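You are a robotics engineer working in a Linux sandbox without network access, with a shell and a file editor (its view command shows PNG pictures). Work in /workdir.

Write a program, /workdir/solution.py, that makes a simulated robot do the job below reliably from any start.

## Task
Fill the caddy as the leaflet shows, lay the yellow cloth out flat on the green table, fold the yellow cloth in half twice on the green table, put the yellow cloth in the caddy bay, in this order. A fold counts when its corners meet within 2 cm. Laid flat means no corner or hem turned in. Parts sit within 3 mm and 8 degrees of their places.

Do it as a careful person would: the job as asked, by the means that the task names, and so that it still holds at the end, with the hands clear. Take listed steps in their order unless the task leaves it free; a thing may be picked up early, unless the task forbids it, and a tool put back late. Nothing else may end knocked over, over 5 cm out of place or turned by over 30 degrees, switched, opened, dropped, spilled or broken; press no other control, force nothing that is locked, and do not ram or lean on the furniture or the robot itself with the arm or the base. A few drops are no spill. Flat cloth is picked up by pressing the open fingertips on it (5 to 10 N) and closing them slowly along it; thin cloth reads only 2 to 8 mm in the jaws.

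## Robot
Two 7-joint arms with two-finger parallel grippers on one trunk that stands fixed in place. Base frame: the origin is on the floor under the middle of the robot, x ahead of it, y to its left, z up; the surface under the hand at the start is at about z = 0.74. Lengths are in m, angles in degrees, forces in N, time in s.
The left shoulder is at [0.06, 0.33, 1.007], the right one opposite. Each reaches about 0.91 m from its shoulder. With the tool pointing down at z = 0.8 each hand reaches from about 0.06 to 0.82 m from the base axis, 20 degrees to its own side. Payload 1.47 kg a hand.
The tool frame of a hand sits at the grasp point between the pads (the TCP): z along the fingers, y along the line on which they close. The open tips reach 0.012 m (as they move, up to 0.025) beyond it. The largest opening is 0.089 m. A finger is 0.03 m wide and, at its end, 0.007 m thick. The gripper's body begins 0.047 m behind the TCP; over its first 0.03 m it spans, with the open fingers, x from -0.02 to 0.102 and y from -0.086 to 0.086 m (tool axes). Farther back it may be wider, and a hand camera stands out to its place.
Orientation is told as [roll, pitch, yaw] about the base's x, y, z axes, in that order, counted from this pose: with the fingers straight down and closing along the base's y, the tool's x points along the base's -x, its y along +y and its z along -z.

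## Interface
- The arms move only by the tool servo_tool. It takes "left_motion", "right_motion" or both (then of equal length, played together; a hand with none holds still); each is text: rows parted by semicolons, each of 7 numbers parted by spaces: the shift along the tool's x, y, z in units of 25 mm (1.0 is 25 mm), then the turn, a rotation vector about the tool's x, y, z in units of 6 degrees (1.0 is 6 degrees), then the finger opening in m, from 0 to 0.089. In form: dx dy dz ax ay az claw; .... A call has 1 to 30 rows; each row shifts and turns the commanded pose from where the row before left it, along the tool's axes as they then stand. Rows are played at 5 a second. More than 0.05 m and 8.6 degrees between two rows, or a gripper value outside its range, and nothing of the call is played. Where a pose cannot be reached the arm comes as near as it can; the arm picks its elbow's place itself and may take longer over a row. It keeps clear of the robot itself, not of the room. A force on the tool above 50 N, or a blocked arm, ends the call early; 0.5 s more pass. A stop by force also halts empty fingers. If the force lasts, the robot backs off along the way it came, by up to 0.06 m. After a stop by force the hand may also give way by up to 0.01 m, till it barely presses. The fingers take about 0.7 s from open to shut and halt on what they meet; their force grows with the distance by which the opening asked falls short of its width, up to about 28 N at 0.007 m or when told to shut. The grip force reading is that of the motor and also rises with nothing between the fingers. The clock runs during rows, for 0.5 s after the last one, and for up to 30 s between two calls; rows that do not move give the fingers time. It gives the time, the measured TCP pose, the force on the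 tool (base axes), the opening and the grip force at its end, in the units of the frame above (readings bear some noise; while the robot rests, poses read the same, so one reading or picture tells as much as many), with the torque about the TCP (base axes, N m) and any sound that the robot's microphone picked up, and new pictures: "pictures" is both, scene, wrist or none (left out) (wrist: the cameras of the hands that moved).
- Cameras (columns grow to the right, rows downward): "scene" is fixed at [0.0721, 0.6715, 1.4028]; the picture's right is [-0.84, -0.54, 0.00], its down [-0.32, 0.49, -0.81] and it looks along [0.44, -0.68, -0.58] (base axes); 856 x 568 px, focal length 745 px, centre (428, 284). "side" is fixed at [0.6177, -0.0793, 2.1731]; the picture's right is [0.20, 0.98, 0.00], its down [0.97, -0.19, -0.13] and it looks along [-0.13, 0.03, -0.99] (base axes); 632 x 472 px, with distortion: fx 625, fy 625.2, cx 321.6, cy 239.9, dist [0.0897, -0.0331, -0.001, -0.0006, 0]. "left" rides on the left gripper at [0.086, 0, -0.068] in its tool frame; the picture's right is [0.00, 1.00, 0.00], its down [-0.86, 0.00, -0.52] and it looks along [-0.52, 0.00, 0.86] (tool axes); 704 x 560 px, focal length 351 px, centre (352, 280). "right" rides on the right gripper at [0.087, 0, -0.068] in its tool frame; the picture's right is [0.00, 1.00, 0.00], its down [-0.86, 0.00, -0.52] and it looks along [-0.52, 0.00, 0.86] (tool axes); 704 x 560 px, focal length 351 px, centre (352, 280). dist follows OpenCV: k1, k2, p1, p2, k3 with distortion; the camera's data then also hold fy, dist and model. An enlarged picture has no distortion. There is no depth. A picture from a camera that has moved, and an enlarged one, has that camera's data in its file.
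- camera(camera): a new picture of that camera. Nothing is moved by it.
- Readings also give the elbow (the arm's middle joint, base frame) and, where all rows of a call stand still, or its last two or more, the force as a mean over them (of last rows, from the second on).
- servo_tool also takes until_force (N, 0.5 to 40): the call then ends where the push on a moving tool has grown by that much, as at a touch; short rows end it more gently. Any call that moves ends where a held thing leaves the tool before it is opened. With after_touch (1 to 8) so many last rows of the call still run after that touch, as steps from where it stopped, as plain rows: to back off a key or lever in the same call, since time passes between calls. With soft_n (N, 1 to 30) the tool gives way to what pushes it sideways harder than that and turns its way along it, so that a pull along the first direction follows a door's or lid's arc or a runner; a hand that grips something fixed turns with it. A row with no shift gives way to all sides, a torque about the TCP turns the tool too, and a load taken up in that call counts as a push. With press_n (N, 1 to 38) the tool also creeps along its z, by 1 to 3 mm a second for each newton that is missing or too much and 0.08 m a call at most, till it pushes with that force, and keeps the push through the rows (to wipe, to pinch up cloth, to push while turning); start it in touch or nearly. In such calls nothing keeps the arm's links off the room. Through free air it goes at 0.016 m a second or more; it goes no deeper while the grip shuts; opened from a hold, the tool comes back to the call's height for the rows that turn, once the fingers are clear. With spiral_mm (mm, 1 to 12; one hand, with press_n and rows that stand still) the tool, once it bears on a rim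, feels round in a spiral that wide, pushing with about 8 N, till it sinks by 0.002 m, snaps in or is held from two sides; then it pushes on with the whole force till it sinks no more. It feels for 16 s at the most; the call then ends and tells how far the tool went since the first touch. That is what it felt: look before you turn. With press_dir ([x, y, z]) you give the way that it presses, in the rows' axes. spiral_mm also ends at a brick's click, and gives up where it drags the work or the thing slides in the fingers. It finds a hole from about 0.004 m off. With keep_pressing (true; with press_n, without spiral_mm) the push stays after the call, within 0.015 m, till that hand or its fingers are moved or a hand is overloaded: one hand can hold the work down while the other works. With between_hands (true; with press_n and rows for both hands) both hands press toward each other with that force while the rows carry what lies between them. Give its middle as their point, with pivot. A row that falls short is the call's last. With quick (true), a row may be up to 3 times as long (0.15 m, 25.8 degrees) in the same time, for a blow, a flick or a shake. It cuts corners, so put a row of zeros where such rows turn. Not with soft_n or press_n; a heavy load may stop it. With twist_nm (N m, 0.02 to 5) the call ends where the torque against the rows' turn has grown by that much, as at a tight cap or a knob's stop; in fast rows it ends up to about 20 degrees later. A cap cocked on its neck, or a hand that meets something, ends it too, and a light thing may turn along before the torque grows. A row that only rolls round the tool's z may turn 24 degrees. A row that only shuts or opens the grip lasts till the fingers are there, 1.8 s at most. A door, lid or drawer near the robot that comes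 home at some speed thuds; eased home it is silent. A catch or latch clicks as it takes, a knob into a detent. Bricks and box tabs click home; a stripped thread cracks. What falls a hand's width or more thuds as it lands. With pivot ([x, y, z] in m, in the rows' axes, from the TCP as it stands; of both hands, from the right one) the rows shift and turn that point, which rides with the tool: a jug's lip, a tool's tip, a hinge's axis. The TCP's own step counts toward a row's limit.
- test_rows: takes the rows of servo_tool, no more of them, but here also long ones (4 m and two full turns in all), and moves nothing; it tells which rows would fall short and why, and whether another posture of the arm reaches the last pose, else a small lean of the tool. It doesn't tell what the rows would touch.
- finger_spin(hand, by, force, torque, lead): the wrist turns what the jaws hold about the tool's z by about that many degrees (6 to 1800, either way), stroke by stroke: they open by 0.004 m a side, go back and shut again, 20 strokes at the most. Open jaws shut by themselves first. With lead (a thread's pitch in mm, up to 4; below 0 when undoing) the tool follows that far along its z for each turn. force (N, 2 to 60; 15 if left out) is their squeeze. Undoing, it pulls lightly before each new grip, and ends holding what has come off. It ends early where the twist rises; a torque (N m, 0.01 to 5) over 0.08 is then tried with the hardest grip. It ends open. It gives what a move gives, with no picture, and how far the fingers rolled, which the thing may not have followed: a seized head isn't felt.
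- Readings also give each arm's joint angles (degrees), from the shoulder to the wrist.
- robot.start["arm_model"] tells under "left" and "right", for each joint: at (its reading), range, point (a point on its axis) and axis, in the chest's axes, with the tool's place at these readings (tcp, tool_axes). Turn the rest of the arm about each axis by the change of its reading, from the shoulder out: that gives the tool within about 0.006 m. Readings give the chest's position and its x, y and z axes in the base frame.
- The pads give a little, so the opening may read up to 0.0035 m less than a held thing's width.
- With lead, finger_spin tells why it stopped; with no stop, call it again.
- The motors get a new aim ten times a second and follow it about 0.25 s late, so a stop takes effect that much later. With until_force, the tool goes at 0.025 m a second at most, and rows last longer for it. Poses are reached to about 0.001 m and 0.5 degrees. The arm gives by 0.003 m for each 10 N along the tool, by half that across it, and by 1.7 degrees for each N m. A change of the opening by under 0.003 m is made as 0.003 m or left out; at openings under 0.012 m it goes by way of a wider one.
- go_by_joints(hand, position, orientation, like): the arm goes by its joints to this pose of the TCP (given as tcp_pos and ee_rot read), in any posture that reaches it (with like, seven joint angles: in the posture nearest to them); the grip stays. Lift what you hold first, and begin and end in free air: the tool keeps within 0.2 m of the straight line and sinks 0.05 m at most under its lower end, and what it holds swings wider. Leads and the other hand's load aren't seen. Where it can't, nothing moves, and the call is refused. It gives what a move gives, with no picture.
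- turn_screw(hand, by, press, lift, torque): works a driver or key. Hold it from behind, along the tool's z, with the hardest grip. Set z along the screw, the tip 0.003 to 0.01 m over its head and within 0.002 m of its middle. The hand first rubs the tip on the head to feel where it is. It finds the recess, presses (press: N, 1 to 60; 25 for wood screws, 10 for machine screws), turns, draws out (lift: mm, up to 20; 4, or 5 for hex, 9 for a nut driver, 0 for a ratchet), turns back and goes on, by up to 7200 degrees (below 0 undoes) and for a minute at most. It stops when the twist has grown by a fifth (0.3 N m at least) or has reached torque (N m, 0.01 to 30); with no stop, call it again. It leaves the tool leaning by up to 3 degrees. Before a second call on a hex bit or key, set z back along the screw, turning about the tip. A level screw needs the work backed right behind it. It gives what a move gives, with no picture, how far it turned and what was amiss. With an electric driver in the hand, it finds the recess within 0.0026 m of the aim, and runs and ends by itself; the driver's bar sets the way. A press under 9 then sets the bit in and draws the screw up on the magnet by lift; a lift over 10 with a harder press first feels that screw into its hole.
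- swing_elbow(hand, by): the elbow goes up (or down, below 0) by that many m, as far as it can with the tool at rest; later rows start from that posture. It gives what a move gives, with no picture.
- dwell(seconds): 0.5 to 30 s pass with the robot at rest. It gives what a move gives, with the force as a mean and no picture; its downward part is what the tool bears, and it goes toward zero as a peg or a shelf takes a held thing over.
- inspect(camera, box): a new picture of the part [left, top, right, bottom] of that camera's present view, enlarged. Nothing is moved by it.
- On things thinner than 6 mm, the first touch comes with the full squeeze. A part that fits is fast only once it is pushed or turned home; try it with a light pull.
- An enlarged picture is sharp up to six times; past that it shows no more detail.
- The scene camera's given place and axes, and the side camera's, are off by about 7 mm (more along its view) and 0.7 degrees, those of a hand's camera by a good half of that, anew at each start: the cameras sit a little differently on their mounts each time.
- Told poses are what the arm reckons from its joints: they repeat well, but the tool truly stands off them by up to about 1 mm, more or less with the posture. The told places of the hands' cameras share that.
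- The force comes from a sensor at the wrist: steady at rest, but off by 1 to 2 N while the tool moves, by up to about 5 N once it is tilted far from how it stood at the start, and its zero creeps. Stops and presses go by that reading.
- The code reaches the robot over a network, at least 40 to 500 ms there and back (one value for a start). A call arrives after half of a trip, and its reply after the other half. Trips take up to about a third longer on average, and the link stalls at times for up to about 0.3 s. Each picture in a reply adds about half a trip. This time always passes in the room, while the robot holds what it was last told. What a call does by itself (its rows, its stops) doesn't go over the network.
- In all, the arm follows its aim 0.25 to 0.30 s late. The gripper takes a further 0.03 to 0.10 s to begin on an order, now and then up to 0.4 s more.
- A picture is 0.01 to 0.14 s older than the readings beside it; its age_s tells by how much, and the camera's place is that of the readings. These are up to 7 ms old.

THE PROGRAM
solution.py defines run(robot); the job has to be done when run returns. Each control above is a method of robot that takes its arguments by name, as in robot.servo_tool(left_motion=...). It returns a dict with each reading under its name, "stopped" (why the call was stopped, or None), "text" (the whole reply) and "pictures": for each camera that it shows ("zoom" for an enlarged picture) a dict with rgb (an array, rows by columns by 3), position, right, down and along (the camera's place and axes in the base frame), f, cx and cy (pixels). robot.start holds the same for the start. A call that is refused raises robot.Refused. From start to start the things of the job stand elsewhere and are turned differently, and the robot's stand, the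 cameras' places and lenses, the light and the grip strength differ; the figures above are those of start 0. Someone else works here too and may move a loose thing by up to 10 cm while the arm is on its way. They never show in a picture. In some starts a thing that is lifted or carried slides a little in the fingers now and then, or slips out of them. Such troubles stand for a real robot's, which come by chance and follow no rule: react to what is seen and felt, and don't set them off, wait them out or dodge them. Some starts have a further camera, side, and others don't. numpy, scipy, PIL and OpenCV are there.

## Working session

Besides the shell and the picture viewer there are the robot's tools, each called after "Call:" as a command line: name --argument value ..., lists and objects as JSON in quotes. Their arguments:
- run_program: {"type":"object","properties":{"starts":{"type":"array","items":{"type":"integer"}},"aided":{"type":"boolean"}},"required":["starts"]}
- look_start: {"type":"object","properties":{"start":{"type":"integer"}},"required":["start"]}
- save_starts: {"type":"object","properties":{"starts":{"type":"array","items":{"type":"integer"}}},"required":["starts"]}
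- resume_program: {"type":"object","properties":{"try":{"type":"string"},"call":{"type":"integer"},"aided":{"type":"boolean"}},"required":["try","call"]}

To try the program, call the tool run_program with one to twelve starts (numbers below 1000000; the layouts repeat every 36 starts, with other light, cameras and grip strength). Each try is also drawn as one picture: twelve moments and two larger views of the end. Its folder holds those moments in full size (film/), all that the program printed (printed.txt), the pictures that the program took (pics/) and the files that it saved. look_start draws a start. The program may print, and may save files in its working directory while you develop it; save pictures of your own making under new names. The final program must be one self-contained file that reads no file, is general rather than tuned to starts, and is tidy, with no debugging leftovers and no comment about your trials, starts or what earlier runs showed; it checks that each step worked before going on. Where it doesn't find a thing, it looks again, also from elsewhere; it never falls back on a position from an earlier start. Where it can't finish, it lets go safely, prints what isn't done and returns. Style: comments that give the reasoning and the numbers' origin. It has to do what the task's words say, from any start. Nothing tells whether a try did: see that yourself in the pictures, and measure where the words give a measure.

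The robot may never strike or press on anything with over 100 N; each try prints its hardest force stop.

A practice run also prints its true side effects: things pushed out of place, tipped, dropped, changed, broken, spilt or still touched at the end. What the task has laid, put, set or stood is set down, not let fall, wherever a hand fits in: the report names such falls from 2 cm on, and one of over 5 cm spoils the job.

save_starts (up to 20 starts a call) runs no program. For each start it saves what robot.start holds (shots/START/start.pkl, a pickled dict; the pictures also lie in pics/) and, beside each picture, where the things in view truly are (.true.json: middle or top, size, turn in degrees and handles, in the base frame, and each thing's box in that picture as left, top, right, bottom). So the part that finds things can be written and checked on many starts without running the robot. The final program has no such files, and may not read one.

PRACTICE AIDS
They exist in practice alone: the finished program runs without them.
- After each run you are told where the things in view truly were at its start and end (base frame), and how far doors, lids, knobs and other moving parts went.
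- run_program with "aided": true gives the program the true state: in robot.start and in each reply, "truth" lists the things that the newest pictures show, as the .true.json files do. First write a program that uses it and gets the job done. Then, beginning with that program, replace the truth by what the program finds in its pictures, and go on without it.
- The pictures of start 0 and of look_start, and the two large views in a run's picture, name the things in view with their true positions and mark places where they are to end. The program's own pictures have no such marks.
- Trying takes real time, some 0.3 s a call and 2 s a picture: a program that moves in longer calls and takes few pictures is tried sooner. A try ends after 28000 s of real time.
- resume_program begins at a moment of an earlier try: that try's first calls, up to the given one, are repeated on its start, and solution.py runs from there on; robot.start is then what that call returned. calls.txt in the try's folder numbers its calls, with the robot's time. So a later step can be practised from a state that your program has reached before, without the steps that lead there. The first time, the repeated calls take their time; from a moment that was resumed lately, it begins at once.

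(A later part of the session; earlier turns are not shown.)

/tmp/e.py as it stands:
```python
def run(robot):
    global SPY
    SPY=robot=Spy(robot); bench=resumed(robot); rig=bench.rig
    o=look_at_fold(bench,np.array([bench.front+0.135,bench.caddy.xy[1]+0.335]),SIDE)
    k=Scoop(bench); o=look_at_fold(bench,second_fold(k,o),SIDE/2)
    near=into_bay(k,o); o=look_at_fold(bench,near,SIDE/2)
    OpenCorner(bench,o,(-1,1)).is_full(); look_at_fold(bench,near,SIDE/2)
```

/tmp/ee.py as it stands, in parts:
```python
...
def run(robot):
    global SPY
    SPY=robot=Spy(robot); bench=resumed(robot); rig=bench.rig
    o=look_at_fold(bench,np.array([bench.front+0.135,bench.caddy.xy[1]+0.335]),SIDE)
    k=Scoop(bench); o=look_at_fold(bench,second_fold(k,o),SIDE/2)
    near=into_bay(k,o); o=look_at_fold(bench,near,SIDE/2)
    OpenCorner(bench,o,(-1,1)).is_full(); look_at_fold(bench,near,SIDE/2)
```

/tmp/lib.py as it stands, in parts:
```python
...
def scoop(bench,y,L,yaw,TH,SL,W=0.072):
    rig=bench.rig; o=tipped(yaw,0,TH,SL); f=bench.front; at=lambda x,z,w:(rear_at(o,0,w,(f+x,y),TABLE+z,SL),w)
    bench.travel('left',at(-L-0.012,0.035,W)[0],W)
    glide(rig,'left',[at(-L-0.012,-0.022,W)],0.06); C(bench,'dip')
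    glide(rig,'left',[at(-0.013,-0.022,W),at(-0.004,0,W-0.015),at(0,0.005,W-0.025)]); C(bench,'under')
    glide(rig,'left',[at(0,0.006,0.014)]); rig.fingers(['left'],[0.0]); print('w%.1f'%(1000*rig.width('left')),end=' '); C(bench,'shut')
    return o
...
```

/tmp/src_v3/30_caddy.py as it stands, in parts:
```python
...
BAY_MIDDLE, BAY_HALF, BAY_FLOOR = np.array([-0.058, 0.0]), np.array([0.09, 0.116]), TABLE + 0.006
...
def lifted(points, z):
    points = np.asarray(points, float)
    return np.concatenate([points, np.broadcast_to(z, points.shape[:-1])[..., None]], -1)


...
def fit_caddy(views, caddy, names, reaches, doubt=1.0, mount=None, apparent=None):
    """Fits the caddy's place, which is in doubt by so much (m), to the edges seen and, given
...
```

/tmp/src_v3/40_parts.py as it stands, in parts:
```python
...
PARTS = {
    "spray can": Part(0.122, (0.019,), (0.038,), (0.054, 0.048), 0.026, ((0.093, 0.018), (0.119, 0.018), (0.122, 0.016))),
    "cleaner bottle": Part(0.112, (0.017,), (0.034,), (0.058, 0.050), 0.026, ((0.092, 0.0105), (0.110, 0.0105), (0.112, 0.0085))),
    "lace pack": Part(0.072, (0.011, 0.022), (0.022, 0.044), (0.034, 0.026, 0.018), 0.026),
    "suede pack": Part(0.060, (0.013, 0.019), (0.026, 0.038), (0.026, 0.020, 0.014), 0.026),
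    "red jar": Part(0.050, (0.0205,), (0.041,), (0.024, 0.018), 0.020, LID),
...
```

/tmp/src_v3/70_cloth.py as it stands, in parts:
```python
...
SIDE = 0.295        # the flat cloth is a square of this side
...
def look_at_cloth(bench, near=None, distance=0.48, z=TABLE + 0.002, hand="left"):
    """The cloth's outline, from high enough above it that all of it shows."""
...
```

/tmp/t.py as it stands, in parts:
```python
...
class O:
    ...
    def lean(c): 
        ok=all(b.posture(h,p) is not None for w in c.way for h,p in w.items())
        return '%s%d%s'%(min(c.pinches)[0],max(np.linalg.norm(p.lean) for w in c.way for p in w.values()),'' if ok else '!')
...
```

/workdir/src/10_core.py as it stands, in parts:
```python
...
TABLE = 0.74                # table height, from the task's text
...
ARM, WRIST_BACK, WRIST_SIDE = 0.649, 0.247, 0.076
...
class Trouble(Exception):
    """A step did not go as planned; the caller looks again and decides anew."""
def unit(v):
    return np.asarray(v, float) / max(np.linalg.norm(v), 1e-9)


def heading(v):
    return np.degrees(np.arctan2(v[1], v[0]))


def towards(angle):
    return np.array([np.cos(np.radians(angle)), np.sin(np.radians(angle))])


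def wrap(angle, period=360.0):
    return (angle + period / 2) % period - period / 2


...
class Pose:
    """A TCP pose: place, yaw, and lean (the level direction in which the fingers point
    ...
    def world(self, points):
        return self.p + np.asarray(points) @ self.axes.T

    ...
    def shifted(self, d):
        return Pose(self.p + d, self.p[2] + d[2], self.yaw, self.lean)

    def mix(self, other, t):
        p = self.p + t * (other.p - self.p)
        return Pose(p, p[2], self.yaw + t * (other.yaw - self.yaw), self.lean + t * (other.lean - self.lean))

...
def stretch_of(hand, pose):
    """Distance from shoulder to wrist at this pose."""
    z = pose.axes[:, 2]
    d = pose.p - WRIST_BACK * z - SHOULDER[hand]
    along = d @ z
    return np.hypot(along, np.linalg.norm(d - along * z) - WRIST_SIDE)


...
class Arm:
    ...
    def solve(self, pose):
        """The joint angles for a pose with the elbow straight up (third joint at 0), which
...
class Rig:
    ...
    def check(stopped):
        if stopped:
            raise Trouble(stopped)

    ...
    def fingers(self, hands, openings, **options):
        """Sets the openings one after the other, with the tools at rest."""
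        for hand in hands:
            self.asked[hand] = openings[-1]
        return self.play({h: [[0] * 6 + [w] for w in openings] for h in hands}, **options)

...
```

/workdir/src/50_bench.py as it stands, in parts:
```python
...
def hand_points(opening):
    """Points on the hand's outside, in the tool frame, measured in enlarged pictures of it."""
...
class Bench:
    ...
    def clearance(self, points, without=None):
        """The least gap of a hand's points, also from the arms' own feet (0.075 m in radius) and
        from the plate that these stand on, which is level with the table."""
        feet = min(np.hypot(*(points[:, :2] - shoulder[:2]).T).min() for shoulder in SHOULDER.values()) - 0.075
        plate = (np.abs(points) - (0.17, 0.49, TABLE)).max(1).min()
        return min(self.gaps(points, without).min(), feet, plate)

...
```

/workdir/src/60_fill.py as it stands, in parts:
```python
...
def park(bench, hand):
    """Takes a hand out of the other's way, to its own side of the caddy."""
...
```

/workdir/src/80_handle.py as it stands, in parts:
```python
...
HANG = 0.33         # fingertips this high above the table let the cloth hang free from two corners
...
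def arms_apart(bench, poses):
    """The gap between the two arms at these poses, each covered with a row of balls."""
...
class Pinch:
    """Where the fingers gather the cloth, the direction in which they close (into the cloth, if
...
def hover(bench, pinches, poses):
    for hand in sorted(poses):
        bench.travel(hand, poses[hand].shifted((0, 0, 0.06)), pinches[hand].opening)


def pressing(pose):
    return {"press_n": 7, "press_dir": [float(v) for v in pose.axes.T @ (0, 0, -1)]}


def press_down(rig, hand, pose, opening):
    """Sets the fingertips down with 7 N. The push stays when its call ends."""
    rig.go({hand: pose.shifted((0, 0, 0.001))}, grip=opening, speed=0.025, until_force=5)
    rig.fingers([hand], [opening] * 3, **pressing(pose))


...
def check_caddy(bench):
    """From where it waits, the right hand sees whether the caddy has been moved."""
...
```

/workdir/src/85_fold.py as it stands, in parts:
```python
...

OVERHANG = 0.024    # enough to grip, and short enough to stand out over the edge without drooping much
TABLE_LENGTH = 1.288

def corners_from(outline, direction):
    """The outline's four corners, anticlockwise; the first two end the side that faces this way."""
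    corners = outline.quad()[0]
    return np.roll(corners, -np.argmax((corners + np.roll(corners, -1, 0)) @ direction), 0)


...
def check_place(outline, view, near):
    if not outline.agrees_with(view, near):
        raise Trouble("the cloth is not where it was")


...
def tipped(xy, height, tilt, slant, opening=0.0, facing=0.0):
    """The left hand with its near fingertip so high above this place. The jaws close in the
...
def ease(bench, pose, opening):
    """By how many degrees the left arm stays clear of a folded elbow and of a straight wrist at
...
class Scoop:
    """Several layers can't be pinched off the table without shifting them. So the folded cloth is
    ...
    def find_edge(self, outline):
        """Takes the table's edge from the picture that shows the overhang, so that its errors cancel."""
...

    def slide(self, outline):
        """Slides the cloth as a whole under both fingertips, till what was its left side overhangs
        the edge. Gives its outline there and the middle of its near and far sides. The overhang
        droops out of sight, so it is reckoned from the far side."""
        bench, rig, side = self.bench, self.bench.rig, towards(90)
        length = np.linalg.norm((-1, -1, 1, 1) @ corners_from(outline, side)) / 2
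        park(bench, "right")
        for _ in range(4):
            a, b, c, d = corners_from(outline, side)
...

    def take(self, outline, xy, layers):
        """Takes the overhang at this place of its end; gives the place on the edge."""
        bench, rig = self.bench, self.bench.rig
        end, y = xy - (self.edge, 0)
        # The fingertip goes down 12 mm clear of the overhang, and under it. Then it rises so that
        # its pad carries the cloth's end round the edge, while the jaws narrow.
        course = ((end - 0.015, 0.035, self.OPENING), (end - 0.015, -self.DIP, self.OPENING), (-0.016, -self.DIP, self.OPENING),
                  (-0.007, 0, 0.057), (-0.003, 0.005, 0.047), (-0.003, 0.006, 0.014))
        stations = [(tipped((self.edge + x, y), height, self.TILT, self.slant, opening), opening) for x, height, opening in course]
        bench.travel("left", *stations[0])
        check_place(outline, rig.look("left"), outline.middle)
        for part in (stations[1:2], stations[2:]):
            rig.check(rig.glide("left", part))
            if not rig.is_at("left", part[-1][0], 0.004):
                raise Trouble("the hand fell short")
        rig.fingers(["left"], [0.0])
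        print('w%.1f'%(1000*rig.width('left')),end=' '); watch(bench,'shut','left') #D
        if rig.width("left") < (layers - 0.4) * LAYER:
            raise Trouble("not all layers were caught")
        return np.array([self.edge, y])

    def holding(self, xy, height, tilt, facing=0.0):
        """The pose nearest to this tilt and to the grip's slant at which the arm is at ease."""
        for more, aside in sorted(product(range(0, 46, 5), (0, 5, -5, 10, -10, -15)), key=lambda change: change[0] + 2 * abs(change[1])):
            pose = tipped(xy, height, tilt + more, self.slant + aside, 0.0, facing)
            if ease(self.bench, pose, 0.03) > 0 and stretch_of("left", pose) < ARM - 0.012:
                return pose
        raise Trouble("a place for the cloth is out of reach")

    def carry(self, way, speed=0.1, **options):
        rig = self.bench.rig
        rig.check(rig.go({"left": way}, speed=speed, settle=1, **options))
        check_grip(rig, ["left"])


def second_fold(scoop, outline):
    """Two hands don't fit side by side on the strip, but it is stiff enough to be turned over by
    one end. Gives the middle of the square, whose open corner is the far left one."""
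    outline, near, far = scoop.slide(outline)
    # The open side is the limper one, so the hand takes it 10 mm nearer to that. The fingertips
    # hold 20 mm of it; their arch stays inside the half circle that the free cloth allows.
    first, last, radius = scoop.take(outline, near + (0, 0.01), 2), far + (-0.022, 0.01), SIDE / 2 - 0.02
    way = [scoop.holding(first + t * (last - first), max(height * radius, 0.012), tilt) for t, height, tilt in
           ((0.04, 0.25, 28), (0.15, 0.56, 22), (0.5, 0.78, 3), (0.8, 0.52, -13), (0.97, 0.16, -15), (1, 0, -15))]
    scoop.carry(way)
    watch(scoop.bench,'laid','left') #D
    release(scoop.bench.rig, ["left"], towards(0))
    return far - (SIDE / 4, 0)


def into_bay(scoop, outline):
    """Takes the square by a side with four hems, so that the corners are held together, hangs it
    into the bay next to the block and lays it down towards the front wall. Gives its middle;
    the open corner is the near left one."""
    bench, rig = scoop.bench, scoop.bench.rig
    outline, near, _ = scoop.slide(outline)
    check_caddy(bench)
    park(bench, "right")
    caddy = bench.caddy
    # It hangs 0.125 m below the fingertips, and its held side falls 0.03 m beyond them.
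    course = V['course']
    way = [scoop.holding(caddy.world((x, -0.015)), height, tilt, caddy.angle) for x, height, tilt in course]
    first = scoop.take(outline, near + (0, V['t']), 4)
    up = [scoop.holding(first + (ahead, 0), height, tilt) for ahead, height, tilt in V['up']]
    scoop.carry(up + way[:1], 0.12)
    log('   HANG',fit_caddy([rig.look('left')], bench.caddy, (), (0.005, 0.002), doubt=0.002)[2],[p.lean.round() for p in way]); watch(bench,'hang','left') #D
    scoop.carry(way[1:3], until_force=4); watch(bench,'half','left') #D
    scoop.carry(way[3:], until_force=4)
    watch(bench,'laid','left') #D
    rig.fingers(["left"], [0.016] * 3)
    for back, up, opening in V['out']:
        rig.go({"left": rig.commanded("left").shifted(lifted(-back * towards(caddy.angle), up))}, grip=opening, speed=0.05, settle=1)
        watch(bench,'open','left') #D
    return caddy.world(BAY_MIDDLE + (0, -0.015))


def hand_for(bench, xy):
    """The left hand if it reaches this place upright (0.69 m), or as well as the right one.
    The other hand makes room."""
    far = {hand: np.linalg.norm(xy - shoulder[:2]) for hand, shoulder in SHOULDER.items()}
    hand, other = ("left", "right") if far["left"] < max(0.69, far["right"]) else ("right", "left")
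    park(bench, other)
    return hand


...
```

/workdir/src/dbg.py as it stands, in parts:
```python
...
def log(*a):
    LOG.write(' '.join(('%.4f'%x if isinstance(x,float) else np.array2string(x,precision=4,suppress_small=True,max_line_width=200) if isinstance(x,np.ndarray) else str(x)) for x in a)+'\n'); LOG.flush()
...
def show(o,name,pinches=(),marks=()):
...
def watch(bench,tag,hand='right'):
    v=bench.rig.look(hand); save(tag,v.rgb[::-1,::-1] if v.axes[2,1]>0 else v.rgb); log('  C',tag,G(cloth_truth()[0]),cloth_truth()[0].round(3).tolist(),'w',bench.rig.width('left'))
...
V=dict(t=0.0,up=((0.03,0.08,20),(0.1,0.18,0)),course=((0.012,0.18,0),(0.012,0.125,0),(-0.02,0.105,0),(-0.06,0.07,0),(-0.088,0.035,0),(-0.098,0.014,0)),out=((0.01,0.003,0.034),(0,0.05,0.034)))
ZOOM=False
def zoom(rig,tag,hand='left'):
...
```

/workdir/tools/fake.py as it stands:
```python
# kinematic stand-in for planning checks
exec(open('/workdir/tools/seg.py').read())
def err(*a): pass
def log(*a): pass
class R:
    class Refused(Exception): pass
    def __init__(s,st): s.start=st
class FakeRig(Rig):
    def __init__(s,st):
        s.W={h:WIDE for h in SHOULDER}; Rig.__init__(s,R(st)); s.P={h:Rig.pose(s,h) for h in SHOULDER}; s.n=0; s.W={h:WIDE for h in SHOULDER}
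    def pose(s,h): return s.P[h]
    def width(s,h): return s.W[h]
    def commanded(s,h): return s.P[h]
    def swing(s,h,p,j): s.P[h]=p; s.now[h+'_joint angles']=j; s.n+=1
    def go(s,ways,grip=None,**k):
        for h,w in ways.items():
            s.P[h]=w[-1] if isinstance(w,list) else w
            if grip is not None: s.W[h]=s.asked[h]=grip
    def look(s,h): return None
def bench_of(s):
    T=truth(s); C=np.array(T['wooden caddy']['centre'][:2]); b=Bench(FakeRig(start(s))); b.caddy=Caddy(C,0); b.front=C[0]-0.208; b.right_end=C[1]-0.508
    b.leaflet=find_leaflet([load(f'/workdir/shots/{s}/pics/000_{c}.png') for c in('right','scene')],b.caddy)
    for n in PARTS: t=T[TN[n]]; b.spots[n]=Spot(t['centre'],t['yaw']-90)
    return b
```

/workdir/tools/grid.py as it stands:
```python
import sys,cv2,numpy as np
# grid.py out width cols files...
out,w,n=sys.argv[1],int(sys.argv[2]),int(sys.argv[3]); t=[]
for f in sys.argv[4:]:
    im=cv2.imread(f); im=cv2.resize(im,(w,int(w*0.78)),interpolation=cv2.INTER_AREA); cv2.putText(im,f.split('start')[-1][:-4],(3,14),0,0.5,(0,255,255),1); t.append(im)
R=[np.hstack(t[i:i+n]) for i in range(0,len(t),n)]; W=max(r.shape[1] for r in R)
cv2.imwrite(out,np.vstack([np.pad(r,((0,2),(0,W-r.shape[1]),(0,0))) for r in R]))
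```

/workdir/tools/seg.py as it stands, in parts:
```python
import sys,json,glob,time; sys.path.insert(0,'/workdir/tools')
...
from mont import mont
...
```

View /tmp/g.png

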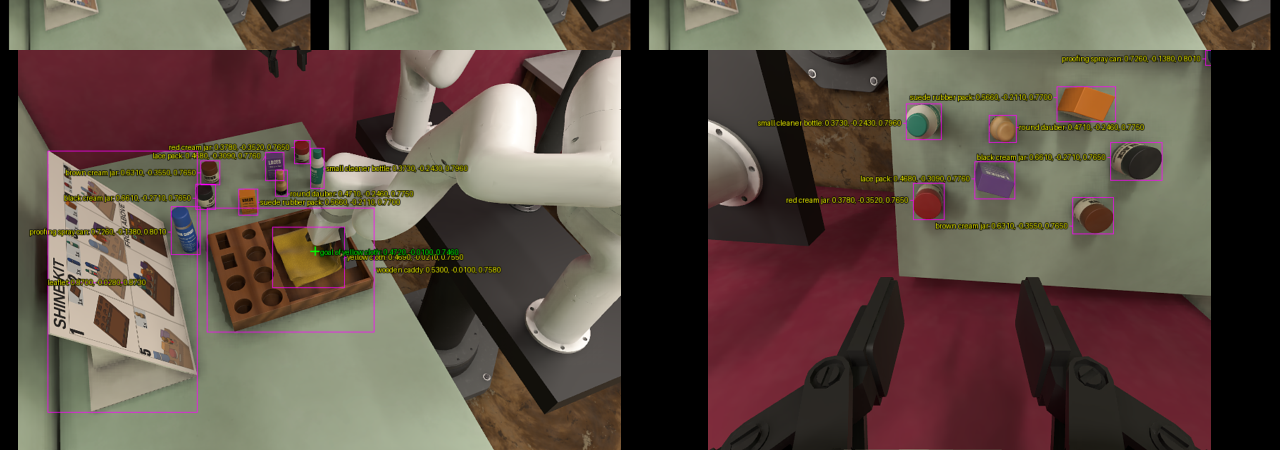

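```bash
cd /workdir && python3 - <<'E'
p='/workdir/src/85_fold.py'; s=open(p).read()
old=s[s.index('    def slide(self, outline):'):s.index('    def take(self')]
new='''    def slide(self, outline, cornerwise):
        """Slides the cloth as a whole under both fingertips, till what was its left side, or that
        side's far corner, overhangs the edge. Gives its outline there, and its near and far
        ends. The overhang droops out of sight, so it is reckoned from the far end."""
        bench, rig, side = self.bench, self.bench.rig, 90
        # Such overhangs are enough to grip and still stand out stiffly. A corner is turned to
        # lie along the slanting fingers.
        overhang, wanted = (V['over'], -15) if cornerwise else (0.022, 0)
        length = np.linalg.norm(((-1, 0, 1, 0) if cornerwise else (-0.5, -0.5, 0.5, 0.5)) @ corners_from(outline, towards(side)))
        park(bench, "right")
        for _ in range(4):
            a, b, c, d = corners_from(outline, towards(side))
            far, inward = (c, unit(unit(c - b) + unit(c - d))) if cornerwise else ((c + d) / 2, unit(c + d - a - b))
            middle, turn = far - length / 2 * inward, wrap(wanted - heading(inward))
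            goal = (self.edge - overhang, self.y) + length / 2 * towards(wanted)
            log('   SLIDE',middle-goal,turn,length) #D
            if abs(turn) < 4 and np.all(np.abs(middle - goal) < (0.005, 0.015)):
                return outline, far - length * inward, far
            pinch = Pinch(middle, inward, 0.08)
            pose = pinch.pose(bench, "left", 210 - turn / 2)
            hover(bench, {"left": pinch}, {"left": pose})
            check_place(outline, rig.look("left"), (a + d) / 2)
            rig.check(rig.go({"left": pose.shifted((0, 0, 0.02))}))
            press_down(rig, "left", pose, pinch.opening)
            # It is turned where all of it stays on the table.
            radius = np.linalg.norm(c - middle) + 0.005
            stops = [(self.edge + radius, min(goal[1], self.left_end - radius))] * int(abs(turn) > 20) + [goal]
            way = [Pose(xy, rig.pose("left").p[2], pose.yaw + turn) for xy in stops]
            rig.check(rig.go({"left": way}, speed=0.06, settle=1, **{**pressing(pose), "press_n": 5}))
            rig.go({"left": rig.pose("left").shifted((0, 0, 0.05))})
            outline, side = look_at_cloth(bench, goal, 0.22 + 1.2 * radius, TABLE + 0.003), side + turn
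            show(outline,'over') #D
            self.find_edge(outline)
        raise Trouble("the cloth did not slide to the edge")

'''
s=s.replace(old,new).replace('outline, near, far = scoop.slide(outline)','outline, near, far = scoop.slide(outline, False)')
s=s.replace('''OVERHANG = 0.024    # enough to grip, and short enough to stand out over the edge without drooping much
TABLE_LENGTH = 1.288''','TABLE_LENGTH = 1.28')
old=s[s.index('    def holding(self'):s.index('    def carry(self')]
new='''    def holding(self, xy, height, tilt, slant, facing=0.0):
        """The pose nearest to this tilt and slant at which the arm is at ease."""
        for more, aside in sorted(product(range(0, 46, 5), (0, 5, -5, 10, -10, -15)), key=lambda change: change[0] + 2 * abs(change[1])):
            pose = tipped(xy, height, tilt + more, slant + aside, 0.0, facing)
            if ease(self.bench, pose, 0.03) > 0 and stretch_of("left", pose) < ARM - 0.012:
                return pose
        raise Trouble("a place for the cloth is out of reach")

'''
s=s.replace(old,new).replace("max(height * radius, 0.012), tilt)","max(height * radius, 0.012), tilt, scoop.slant)")
old=s[s.index('def into_bay('):s.index('def hand_for')]
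new='''def into_bay(scoop, outline):
    """Takes the square by its open corner, so that its own corners stay together. As it hangs, its
    side corners swing towards the robot; laid down away from the robot, it lands on its other
    face and they fall open. Gives its middle; the open corner is the far right one."""
    bench, rig = scoop.bench, scoop.bench.rig
    outline, near, _ = scoop.slide(outline, True)
    check_caddy(bench)
    park(bench, "right")
    middle, facing = bench.caddy.world(BAY_MIDDLE + (0, 0.015)), bench.caddy.angle - 45
    # It hangs 0.18 m below the fingertips, and the held corner falls 0.03 m beyond them.
    way = [scoop.holding(middle + ahead * towards(facing), height, tilt, 0, facing) for ahead, height, tilt in V['course']]
    first = scoop.take(outline, near, 4)
    up = [scoop.holding(first + ahead * towards(-15), height, tilt, (1 - t) * scoop.slant, t * facing) for ahead, height, tilt, t in V['up']]
    scoop.carry(up + way[:1], 0.12)
    log('   HANG',fit_caddy([rig.look('left')], bench.caddy, (), (0.005, 0.002), doubt=0.002)[2],[p.lean.round() for p in way]); watch(bench,'hang','left') #D
    scoop.carry(way[1:4]); watch(bench,'half','left') #D
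    scoop.carry(way[4:-1])
    rig.go({"left": way[-1]}, speed=0.025, until_force=4)
    watch(bench,'laid','left') #D
    rig.fingers(["left"], [0.016] * 3)
    for ahead, up, opening in V['out']:
        rig.go({"left": rig.commanded("left").shifted(lifted(ahead * towards(facing), up))}, grip=opening, speed=0.05, settle=1)
        watch(bench,'open','left') #D
    return middle


'''
s=s.replace(old,new)
s=s.replace("far + (-0.022, 0.01), SIDE / 2 - 0.02","far + (V['short'], 0.01), SIDE / 2 - 0.02")
open(p,'w').write(s)
p='/workdir/src/dbg.py'; s=open(p).read()
s=s[:s.index('V=dict(')]+"""V=dict(short=-0.016,over=0.034,up=((0.02,0.07,28,0),(0.07,0.16,25,0.4),(0.13,0.24,20,0.8)),course=((-0.125,0.24,20),(-0.125,0.185,20),(-0.09,0.172,15),(-0.04,0.135,10),(0.02,0.08,5),(0.055,0.038,0),(0.072,0.016,0)),out=((0.008,0.003,0.034),(0,0.05,0.034)))\n"""+s[s.index('ZOOM=False'):]
open(p,'w').write(s)
E
cat > /tmp/k5.py <<'E'
exec(open('/workdir/tools/fake.py').read())
exec([l for l in open('/workdir/src/dbg.py') if l.startswith('V=dict')][0])
seen=set()
for s in range(36):
  b=bench_of(s); b.stowed=set(PARTS); b.spots={}; b.front-=0.002; f=b.front; cy=b.caddy.xy[1]
  if (round(f,3),round(cy,3)) in seen: continue
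  seen.add((round(f,3),round(cy,3))); t=time.time(); k=Scoop(b); t=time.time()-t
  L=lambda way:' '.join('%d'%np.linalg.norm(p.lean) for p in way)
  def path(way): return [int(min(ease(b,a.mix(c,u),0.014) for u in np.linspace(0,1,6))) for a,c in zip(way,way[1:])]
  try:
    first=np.array([f,k.y]); last=first+(0.25,0); s0=tipped(first,0.006,30,k.slant)
    w1=[k.holding(first+t*(last-first),max(h*0.127,0.012),th,k.slant) for t,h,th in((0.04, 0.25, 28), (0.15, 0.56, 22), (0.5, 0.78, 3), (0.8, 0.52, -13), (0.97, 0.16, -15), (1, 0, -15))]
    m=b.caddy.world(BAY_MIDDLE + (0, 0.015))
    w2=[k.holding(first+a*towards(-15),h,th,(1-t)*k.slant,-45*t) for a,h,th,t in V['up']]+[k.holding(m+a*towards(-45),h,th,0,-45) for a,h,th in V['course']]
    park(b,'right')
    print(s,'%.3f %.2f y%.2f s%d'%(f,cy,k.y,k.slant),'F2',min(path([s0]+w1)),'bay',L(w2[3::3]),path([s0]+w2),'apart %.2f'%min(arms_apart(b,{'left':p,'right':b.rig.pose('right')}) for p in w2),'%.3f'%b.clearance(w2[-1].shifted(lifted(0.008*towards(-45),0.003)).world(hand_points(0.034))))
  except Trouble as e: print(s,k.y,k.slant,e)
E
python3 /tmp/k5.py; sed -i 's/OpenCorner(bench,o,(-1,1))/OpenCorner(bench,o,(1,-1))/' /tmp/e.py; cat /tmp/res14.py /tmp/e.py > /tmp/ee.py; tools/build.sh /tmp/ee.py;  python3 tools/names.py
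```

```text
0 0.270 -0.06 y0.59 s-15 F2 13 bay 19 10 0 [13, 13, 23, 10, 12, 12, 22, 23, 25, 30] apart 0.07 0.001
1 0.220 0.09 y0.70 s-15 F2 -1 bay 19 10 0 [-1, 33, 39, 2, 0, 0, 0, 8, 18, 17] apart 0.19 0.001
2 0.320 -0.01 y0.56 s-15 F2 12 bay 19 10 0 [12, 12, 23, 16, 13, 13, 22, 23, 25, 31] apart 0.12 0.001
3 0.320 0.04 y0.57 s-15 F2 14 bay 19 10 0 [13, 14, 25, 15, 9, 9, 18, 22, 23, 27] apart 0.17 0.001
5 0.370 -0.06 y0.53 s-15 F2 13 bay 19 10 0 [13, 13, 25, 24, 17, 17, 22, 26, 32, 41] apart 0.11 0.001
6 0.320 -0.06 y0.57 s-15 F2 14 bay 19 10 0 [13, 14, 25, 16, 17, 17, 22, 24, 28, 35] apart 0.09 0.001
8 0.320 -0.11 y0.56 s-15 F2 12 bay 19 10 0 [12, 12, 23, 17, 17, 17, 22, 26, 32, 40] apart 0.04 0.001
16 0.220 -0.01 y0.64 s-20 F2 25 bay 19 10 0 [25, 25, 31, 4, 1, 1, 9, 20, 21, 23] apart 0.10 0.001
18 0.370 -0.11 y0.54 s-15 F2 14 bay 19 10 0 [14, 15, 27, 25, 17, 17, 23, 29, 36, 47] apart 0.07 0.001
20 0.320 -0.16 y0.53 s-20 F2 11 bay 19 10 0 [10, 11, 21, 18, 17, 17, 23, 29, 36, 47] apart 0.00 0.001
21 0.270 -0.16 y0.53 s-25 F2 11 bay 19 10 0 [11, 11, 19, 12, 17, 17, 23, 27, 32, 41] apart -0.01 0.001
22 0.2169999999999998 -15 a place for the cloth is out of reach
25 0.370 -0.16 y0.53 s-15 F2 13 bay 19 10 4 [13, 13, 25, 26, 17, 17, 25, 32, 41, 44] apart 0.03 0.003
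28 0.270 -0.01 y0.58 s-15 F2 12 bay 19 10 0 [11, 11, 21, 9, 6, 6, 16, 22, 23, 26] apart 0.11 0.001
29 0.320 -0.21 y0.48 s-30 F2 11 bay 19 10 10 [10, 11, 20, 19, 18, 18, 25, 32, 42, 36] apart -0.01 0.005
31 0.420 -0.06 y0.53 s-15 F2 14 bay 19 10 0 [14, 20, 32, 27, 18, 18, 24, 29, 37, 49] apart 0.14 0.001
32 0.420 -0.01 y0.54 s-15 F2 16 bay 19 10 0 [16, 21, 33, 28, 18, 18, 23, 28, 34, 43] apart 0.17 0.001
34 0.370 -0.01 y0.54 s-15 F2 14 bay 19 10 0 [14, 15, 27, 23, 18, 18, 22, 25, 29, 36] apart 0.15 0.001
undefined ['ROUNDS']
```

Call:
resume_program --try "035_start14" --call 143 --aided true

```text
start 14: the program ran to its end; ended at 349 s after 86 calls; force stops 0; side effects: none; picture: runs/042_start14/film.png
truly, at the start (base frame, m): black cream jar middle [0.661, -0.271, 0.765], turned -38.0 degrees; brown cream jar middle [0.631, -0.355, 0.765], turned -106.0 degrees; red cream jar middle [0.378, -0.352, 0.765], turned 23.0 degrees; round dauber middle [0.471, -0.246, 0.775], turned -168.0 degrees; small cleaner bottle middle [0.373, -0.243, 0.796], turned -170.0 degrees; proofing spray can middle [0.726, -0.138, 0.801], turned -99.0 degrees; suede rubber pack middle [0.566, -0.211, 0.77], turned 170.0 degrees; lace pack middle [0.468, -0.309, 0.776], turned -11.0 degrees; yellow cloth middle [0.538, 0.337, 0.759], its own corners [[0.616, 0.367, 0.744], [0.564, 0.304, 0.741], [0.577, 0.262, 0.744], [0.477, 0.453, 0.741]], 21% lying open; green table top [0.67, 0.13, 0.74], turned -90.0 degrees; caddy bay top [0.472, -0.01, 0.746], turned -90.0 degrees; wooden caddy middle [0.53, -0.01, 0.758], turned -90.0 degrees
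truly, at the end (base frame, m): black cream jar middle [0.661, -0.271, 0.765], turned -38.0 degrees; brown cream jar middle [0.631, -0.355, 0.765], turned -106.0 degrees; red cream jar middle [0.378, -0.352, 0.765], turned 23.0 degrees; round dauber middle [0.471, -0.246, 0.775], turned -168.0 degrees; small cleaner bottle middle [0.373, -0.243, 0.796], turned -170.0 degrees; proofing spray can middle [0.726, -0.138, 0.801], turned -99.0 degrees; suede rubber pack middle [0.566, -0.211, 0.77], turned 170.0 degrees; lace pack middle [0.468, -0.309, 0.776], turned -11.0 degrees; yellow cloth middle [0.485, -0.011, 0.752], its own corners [[0.548, -0.088, 0.755], [0.54, -0.096, 0.747], [0.539, -0.061, 0.766], [0.539, -0.064, 0.762]], 26% lying open; green table top [0.67, 0.13, 0.74], turned -90.0 degrees; caddy bay top [0.472, -0.01, 0.746], turned -90.0 degrees; wooden caddy middle [0.53, -0.01, 0.758], turned -90.0 degrees; leaflet middle [0.87, -0.028, 0.873], turned -90.0 degrees
F1 4/6 (4) w2.4 F2 13 (12) w4.8 BAY 40 (35) t0.9 BAY 40 (35)
```

```bash
cd /workdir && cut -c1-200 runs/042_start14/log.txt | grep -v "^  #" | tail -n +4; cd runs/042_start14; python3 ../../tools/grid.py /tmp/g.png 470 4 d0[5-9]*.jpg d1[0-3]*
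```

```text
   SLIDE [ 0.0047 -0.0009] 0.1493 0.2944
  C shut 293(292) [[0.306, 0.627, 0.76], [0.306, 0.629, 0.751], [0.598, 0.628, 0.742], [0.596, 0.63, 0.742]] w 0.0024
  C laid 23(11) [[0.598, 0.627, 0.761], [0.59, 0.629, 0.762], [0.601, 0.627, 0.742], [0.599, 0.629, 0.742]] w 0.0024
STATE F2 0.0215 0.0031 True [0.1461 0.1454 0.1484 0.1465] 3d [0.0131] 2d [0.0117] [[0.6, 0.63, 0.743], [0.591, 0.633, 0.747], [0.601, 0.627, 0.741], [0.599, 0.63, 0.741]]
   SLIDE [0.14   0.0275] 120.9390 0.2086
   EDGE -0.0008 136
   SLIDE [ 0.0011 -0.0008] 0.0212 0.2086
   CADDY [0.7456 4.3258] held [0. 0.] 0.1 0.0 17.0000
  C shut 35(23) [[0.303, 0.551, 0.784], [0.304, 0.542, 0.785], [0.317, 0.561, 0.759], [0.314, 0.555, 0.764]] w 0.0048
   HANG 14.0000 [array([ 14., -14.]), array([ 14., -14.]), array([ 11., -11.]), array([ 7., -7.]), array([ 4., -4.]), array([0., 0.]), array([0., 0.])]
  C hang 35(27) [[0.364, 0.096, 1.011], [0.359, 0.088, 1.01], [0.382, 0.103, 0.988], [0.376, 0.099, 0.992]] w 0.0048
  C half 35(28) [[0.428, 0.031, 0.908], [0.423, 0.024, 0.906], [0.444, 0.042, 0.884], [0.438, 0.037, 0.888]] w 0.0048
  C laid 36(28) [[0.512, -0.051, 0.793], [0.507, -0.059, 0.791], [0.525, -0.037, 0.769], [0.52, -0.042, 0.772]] w 0.0048
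  C open 32(31) [[0.525, -0.064, 0.785], [0.522, -0.077, 0.78], [0.526, -0.046, 0.772], [0.525, -0.051, 0.773]] w 0.0336
  C open 40(35) [[0.546, -0.087, 0.756], [0.539, -0.095, 0.747], [0.538, -0.06, 0.766], [0.538, -0.063, 0.763]] w 0.0336
STATE BAY 0.0222 0.0142 True [0.1488 0.1578 0.1602 0.1354] 3d [0.0398] 2d [0.035] [[0.546, -0.087, 0.756], [0.539, -0.095, 0.747], [0.538, -0.06, 0.766], [0.538, -0.063, 0.763]]
   TOUCH 0.0600 0.0600 2.9000 6.8000 [0. 0.] [[0.547, -0.088, 0.756], [0.54, -0.095, 0.747], [0.539, -0.06, 0.766], [0.539, -0.063, 0.763]]
   TOUCH 0.0085 0.0070 2.0000 6.3000 [0. 0.] [[0.548, -0.089, 0.747], [0.54, -0.096, 0.746], [0.54, -0.062, 0.766], [0.537, -0.064, 0.759]]
STATE BAY 0.0223 0.0138 True [0.1497 0.1589 0.1605 0.1346] 3d [0.0398] 2d [0.035] [[0.548, -0.088, 0.755], [0.54, -0.096, 0.747], [0.539, -0.061, 0.766], [0.539, -0.064, 0.762]]
```

View /tmp/g.png

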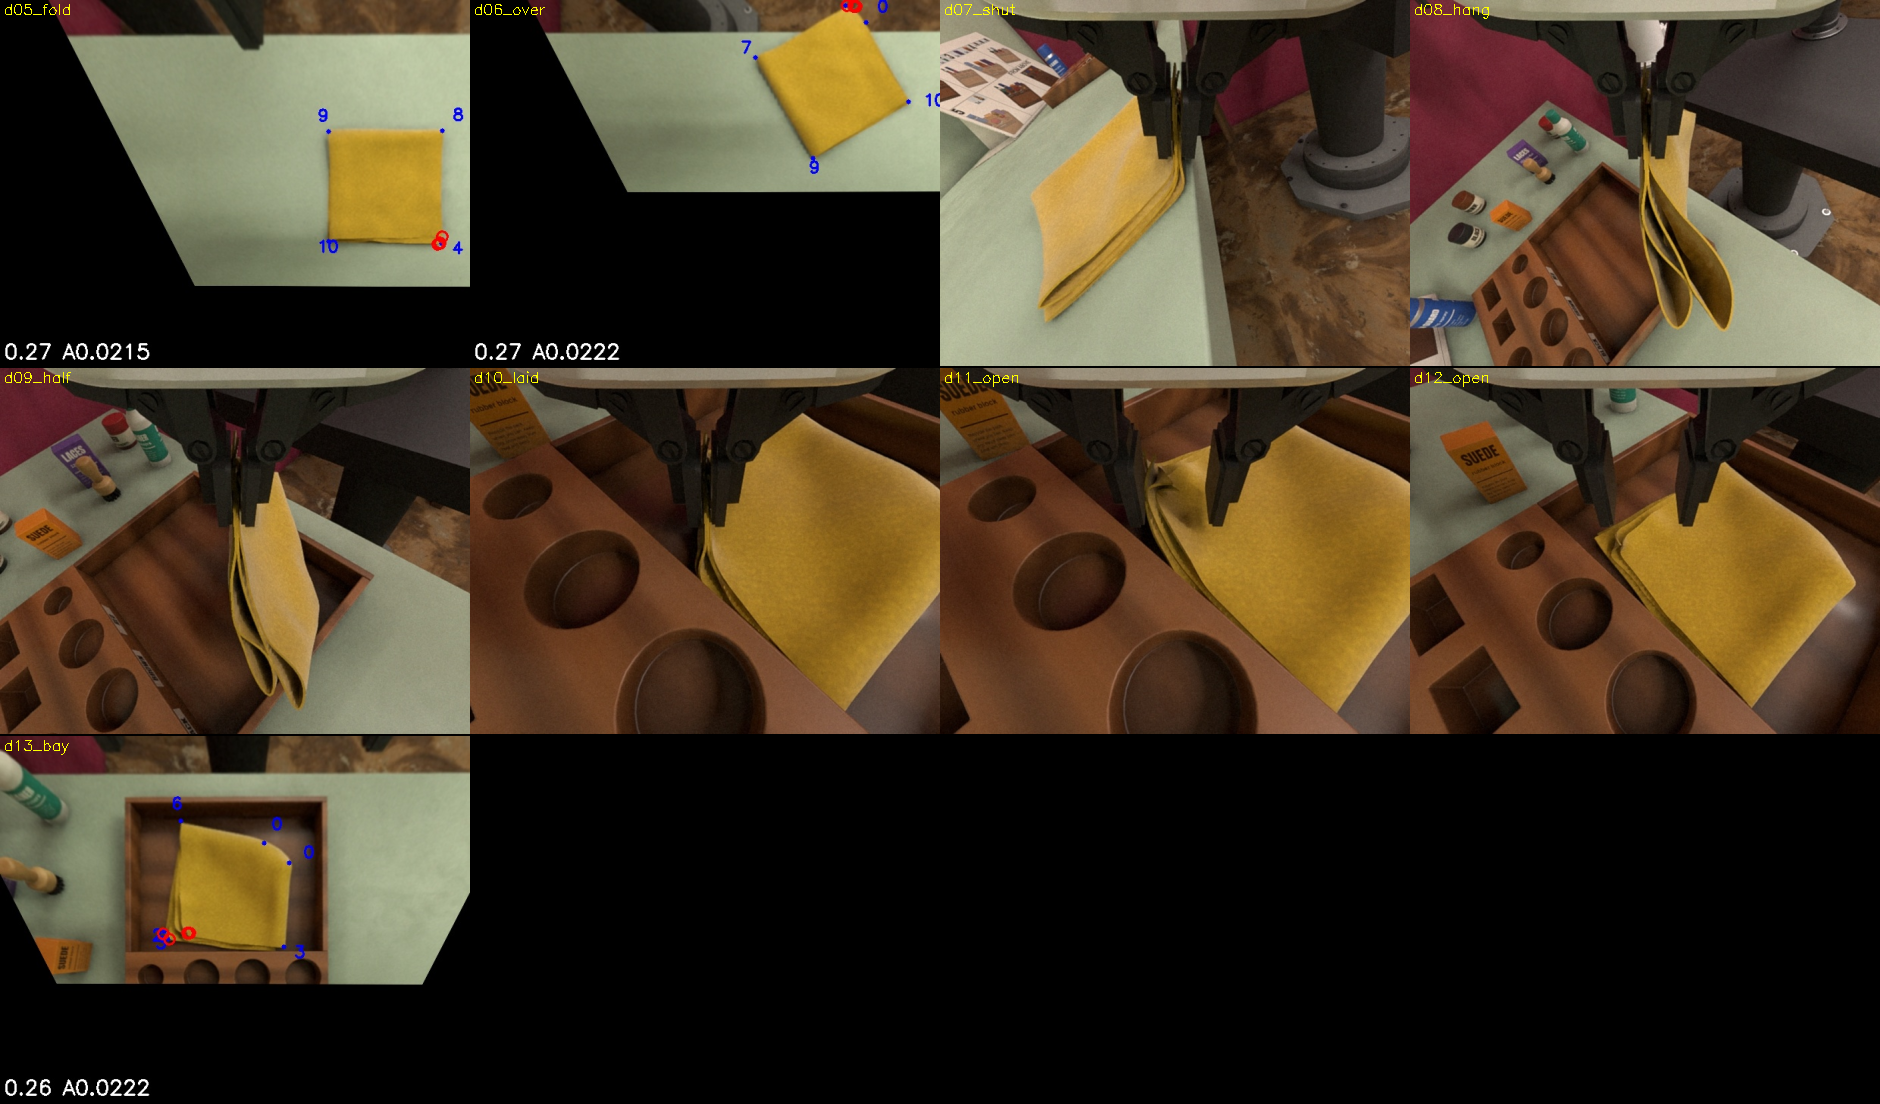

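```bash
cd /workdir && cat > /tmp/k6.py <<'E'
exec(open('/workdir/tools/fake.py').read())
for s in (14,16,1,21,22,25,29,31):
  b=bench_of(s); b.stowed=set(PARTS); b.spots={}; b.front-=0.002; f=b.front; cy=b.caddy.xy[1]; print('layout',s,'front %.3f cy %.3f'%(f,cy))
  for fa,th in ((-45,45),(-45,55),(-55,55),(-65,55)):
    row=[]
    for y in np.arange(cy+0.24,cy+0.70,0.09):
      p=tipped((f-0.016,y),-0.024,th,0,0.05,fa); j=b.rig.arms['left'].solve(p); pts=p.world(hand_points(0.05))
      row.append('%.2f:'%y+('-' if j is None else '%d,%d,%d,%d%s'%(j[3],j[4],j[5],j[6],'' if ease(b,p,0.05)>0 else '!')))
    print(' ',fa,th,' '.join(row),'tab %.3f'%np.maximum(f-pts[:,0],pts[:,2]-TABLE).min())
E
python3 /tmp/k6.py
```

```text
layout 14 front 0.320 cy -0.010
  -45 45 0.23:- 0.32:- 0.41:166,78,46,-74! 0.50:152,62,50,-70 0.59:137,51,56,-65 0.68:119,44,62,-60 tab 0.005
  -45 55 0.23:- 0.32:173,95,54,-88! 0.41:162,73,56,-82 0.50:148,60,60,-76 0.59:131,52,66,-70 0.68:113,46,73,-64 tab 0.005
  -55 55 0.23:- 0.32:168,83,55,-86! 0.41:157,64,58,-80 0.50:143,52,63,-75 0.59:126,44,70,-70 0.68:105,39,78,-65 tab 0.004
  -65 55 0.23:170,98,54,-87! 0.32:164,72,56,-83 0.41:152,55,60,-79 0.50:137,44,67,-74 0.59:120,37,74,-70 0.68:98,33,84,-66 tab 0.002
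layout 16 front 0.220 cy -0.010
  -45 45 0.23:- 0.32:- 0.41:174,55,49,-79! 0.50:158,46,53,-75 0.59:141,40,59,-71 0.68:123,36,65,-66 tab 0.005
  -45 55 0.23:- 0.32:- 0.41:168,50,57,-86! 0.50:152,44,62,-80 0.59:134,40,69,-74 0.68:115,37,76,-69 tab 0.005
  -55 55 0.23:- 0.32:- 0.41:164,44,58,-85! 0.50:147,37,65,-80 0.59:129,33,72,-75 0.68:109,31,81,-70 tab 0.004
  -65 55 0.23:- 0.32:174,53,55,-89! 0.41:160,38,60,-84! 0.50:143,31,67,-80 0.59:125,27,75,-76 0.68:103,25,85,-72 tab 0.002
layout 1 front 0.220 cy 0.090
  -45 45 0.33:- 0.42:173,54,49,-79! 0.51:157,45,54,-75 0.60:139,40,59,-71 0.69:120,35,66,-66 0.78:98,33,75,-60 tab 0.005
  -45 55 0.33:- 0.42:166,49,57,-85! 0.51:150,43,63,-79 0.60:132,39,69,-74 0.69:112,37,77,-68 0.78:88,35,87,-62 tab 0.005
  -55 55 0.33:- 0.42:162,43,59,-84! 0.51:145,37,65,-79 0.60:127,33,73,-74 0.69:106,30,82,-70 0.78:79,29,93,-64 tab 0.004
  -65 55 0.33:173,51,55,-89! 0.42:158,37,61,-83! 0.51:141,31,68,-79 0.60:123,27,76,-76 0.69:100,25,86,-72 0.78:71,24,99,-67 tab 0.002
layout 21 front 0.270 cy -0.160
  -45 45 0.08:- 0.17:- 0.26:- 0.35:- 0.44:166,63,49,-76! 0.53:151,51,53,-71 tab 0.005
  -45 55 0.08:- 0.17:- 0.26:- 0.35:175,75,55,-89! 0.44:161,59,58,-82 0.53:145,50,63,-76 tab 0.005
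  -55 55 0.08:- 0.17:- 0.26:- 0.35:170,66,55,-87! 0.44:156,51,60,-81 0.53:140,42,66,-76 tab 0.004
  -65 55 0.08:- 0.17:- 0.26:- 0.35:166,58,57,-85! 0.44:152,44,62,-80 0.53:135,36,69,-76 tab 0.002
layout 22 front 0.420 cy -0.310
  -45 45 -0.07:141,7,-43,89! 0.02:153,-4,-52,89! 0.11:- 0.20:- 0.29:- 0.38:155,93,42,-69! tab 0.005
  -45 55 -0.07:142,7,-61,91! 0.02:- 0.11:- 0.20:- 0.29:- 0.38:154,92,53,-77! tab 0.005
  -55 55 -0.07:141,-9,-61,88! 0.02:- 0.11:- 0.20:- 0.29:156,98,53,-79! 0.38:149,80,56,-75 tab 0.004
  -65 55 -0.07:- 0.02:- 0.11:- 0.20:- 0.29:151,85,55,-76 0.38:144,69,59,-73 tab 0.002
layout 25 front 0.370 cy -0.160
  -45 45 0.08:166,-7,-65,86! 0.17:- 0.26:- 0.35:165,98,42,-74! 0.44:156,77,46,-70 0.53:143,63,51,-65 tab 0.005
  -45 55 0.08:- 0.17:- 0.26:- 0.35:163,94,54,-83! 0.44:153,75,56,-77 0.53:139,63,61,-71 tab 0.005
  -55 55 0.08:- 0.17:- 0.26:- 0.35:159,82,55,-80 0.44:148,65,59,-75 0.53:133,54,65,-70 tab 0.004
  -65 55 0.08:- 0.17:- 0.26:161,91,54,-81! 0.35:154,71,57,-78 0.44:142,56,62,-74 0.53:127,46,69,-70 tab 0.002
layout 29 front 0.320 cy -0.210
  -45 45 0.03:- 0.12:- 0.21:- 0.30:- 0.39:168,82,45,-75! 0.48:156,65,49,-71 tab 0.005
  -45 55 0.03:- 0.12:- 0.21:- 0.30:- 0.39:165,77,55,-83 0.48:151,63,59,-77 tab 0.005
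  -55 55 0.03:- 0.12:- 0.21:- 0.30:170,89,55,-86! 0.39:160,67,57,-81 0.48:146,54,62,-76 tab 0.004
  -65 55 0.03:- 0.12:- 0.21:- 0.30:166,77,55,-84! 0.39:155,58,59,-79 0.48:141,46,65,-75 tab 0.002
layout 31 front 0.420 cy -0.060
  -45 45 0.18:- 0.27:- 0.36:156,98,41,-70! 0.45:148,79,45,-65 0.54:136,65,50,-61 0.63:121,55,56,-56 tab 0.005
  -45 55 0.18:- 0.27:- 0.36:156,96,53,-78! 0.45:146,79,56,-73 0.54:133,66,60,-67 0.63:116,57,66,-61 tab 0.005
  -55 55 0.18:- 0.27:- 0.36:151,83,55,-76 0.45:140,68,59,-71 0.54:126,57,65,-66 0.63:109,49,72,-61 tab 0.004
  -65 55 0.18:- 0.27:153,90,54,-77! 0.36:146,72,58,-73 0.45:135,58,63,-70 0.54:120,49,70,-66 0.63:101,42,78,-62 tab 0.002
```

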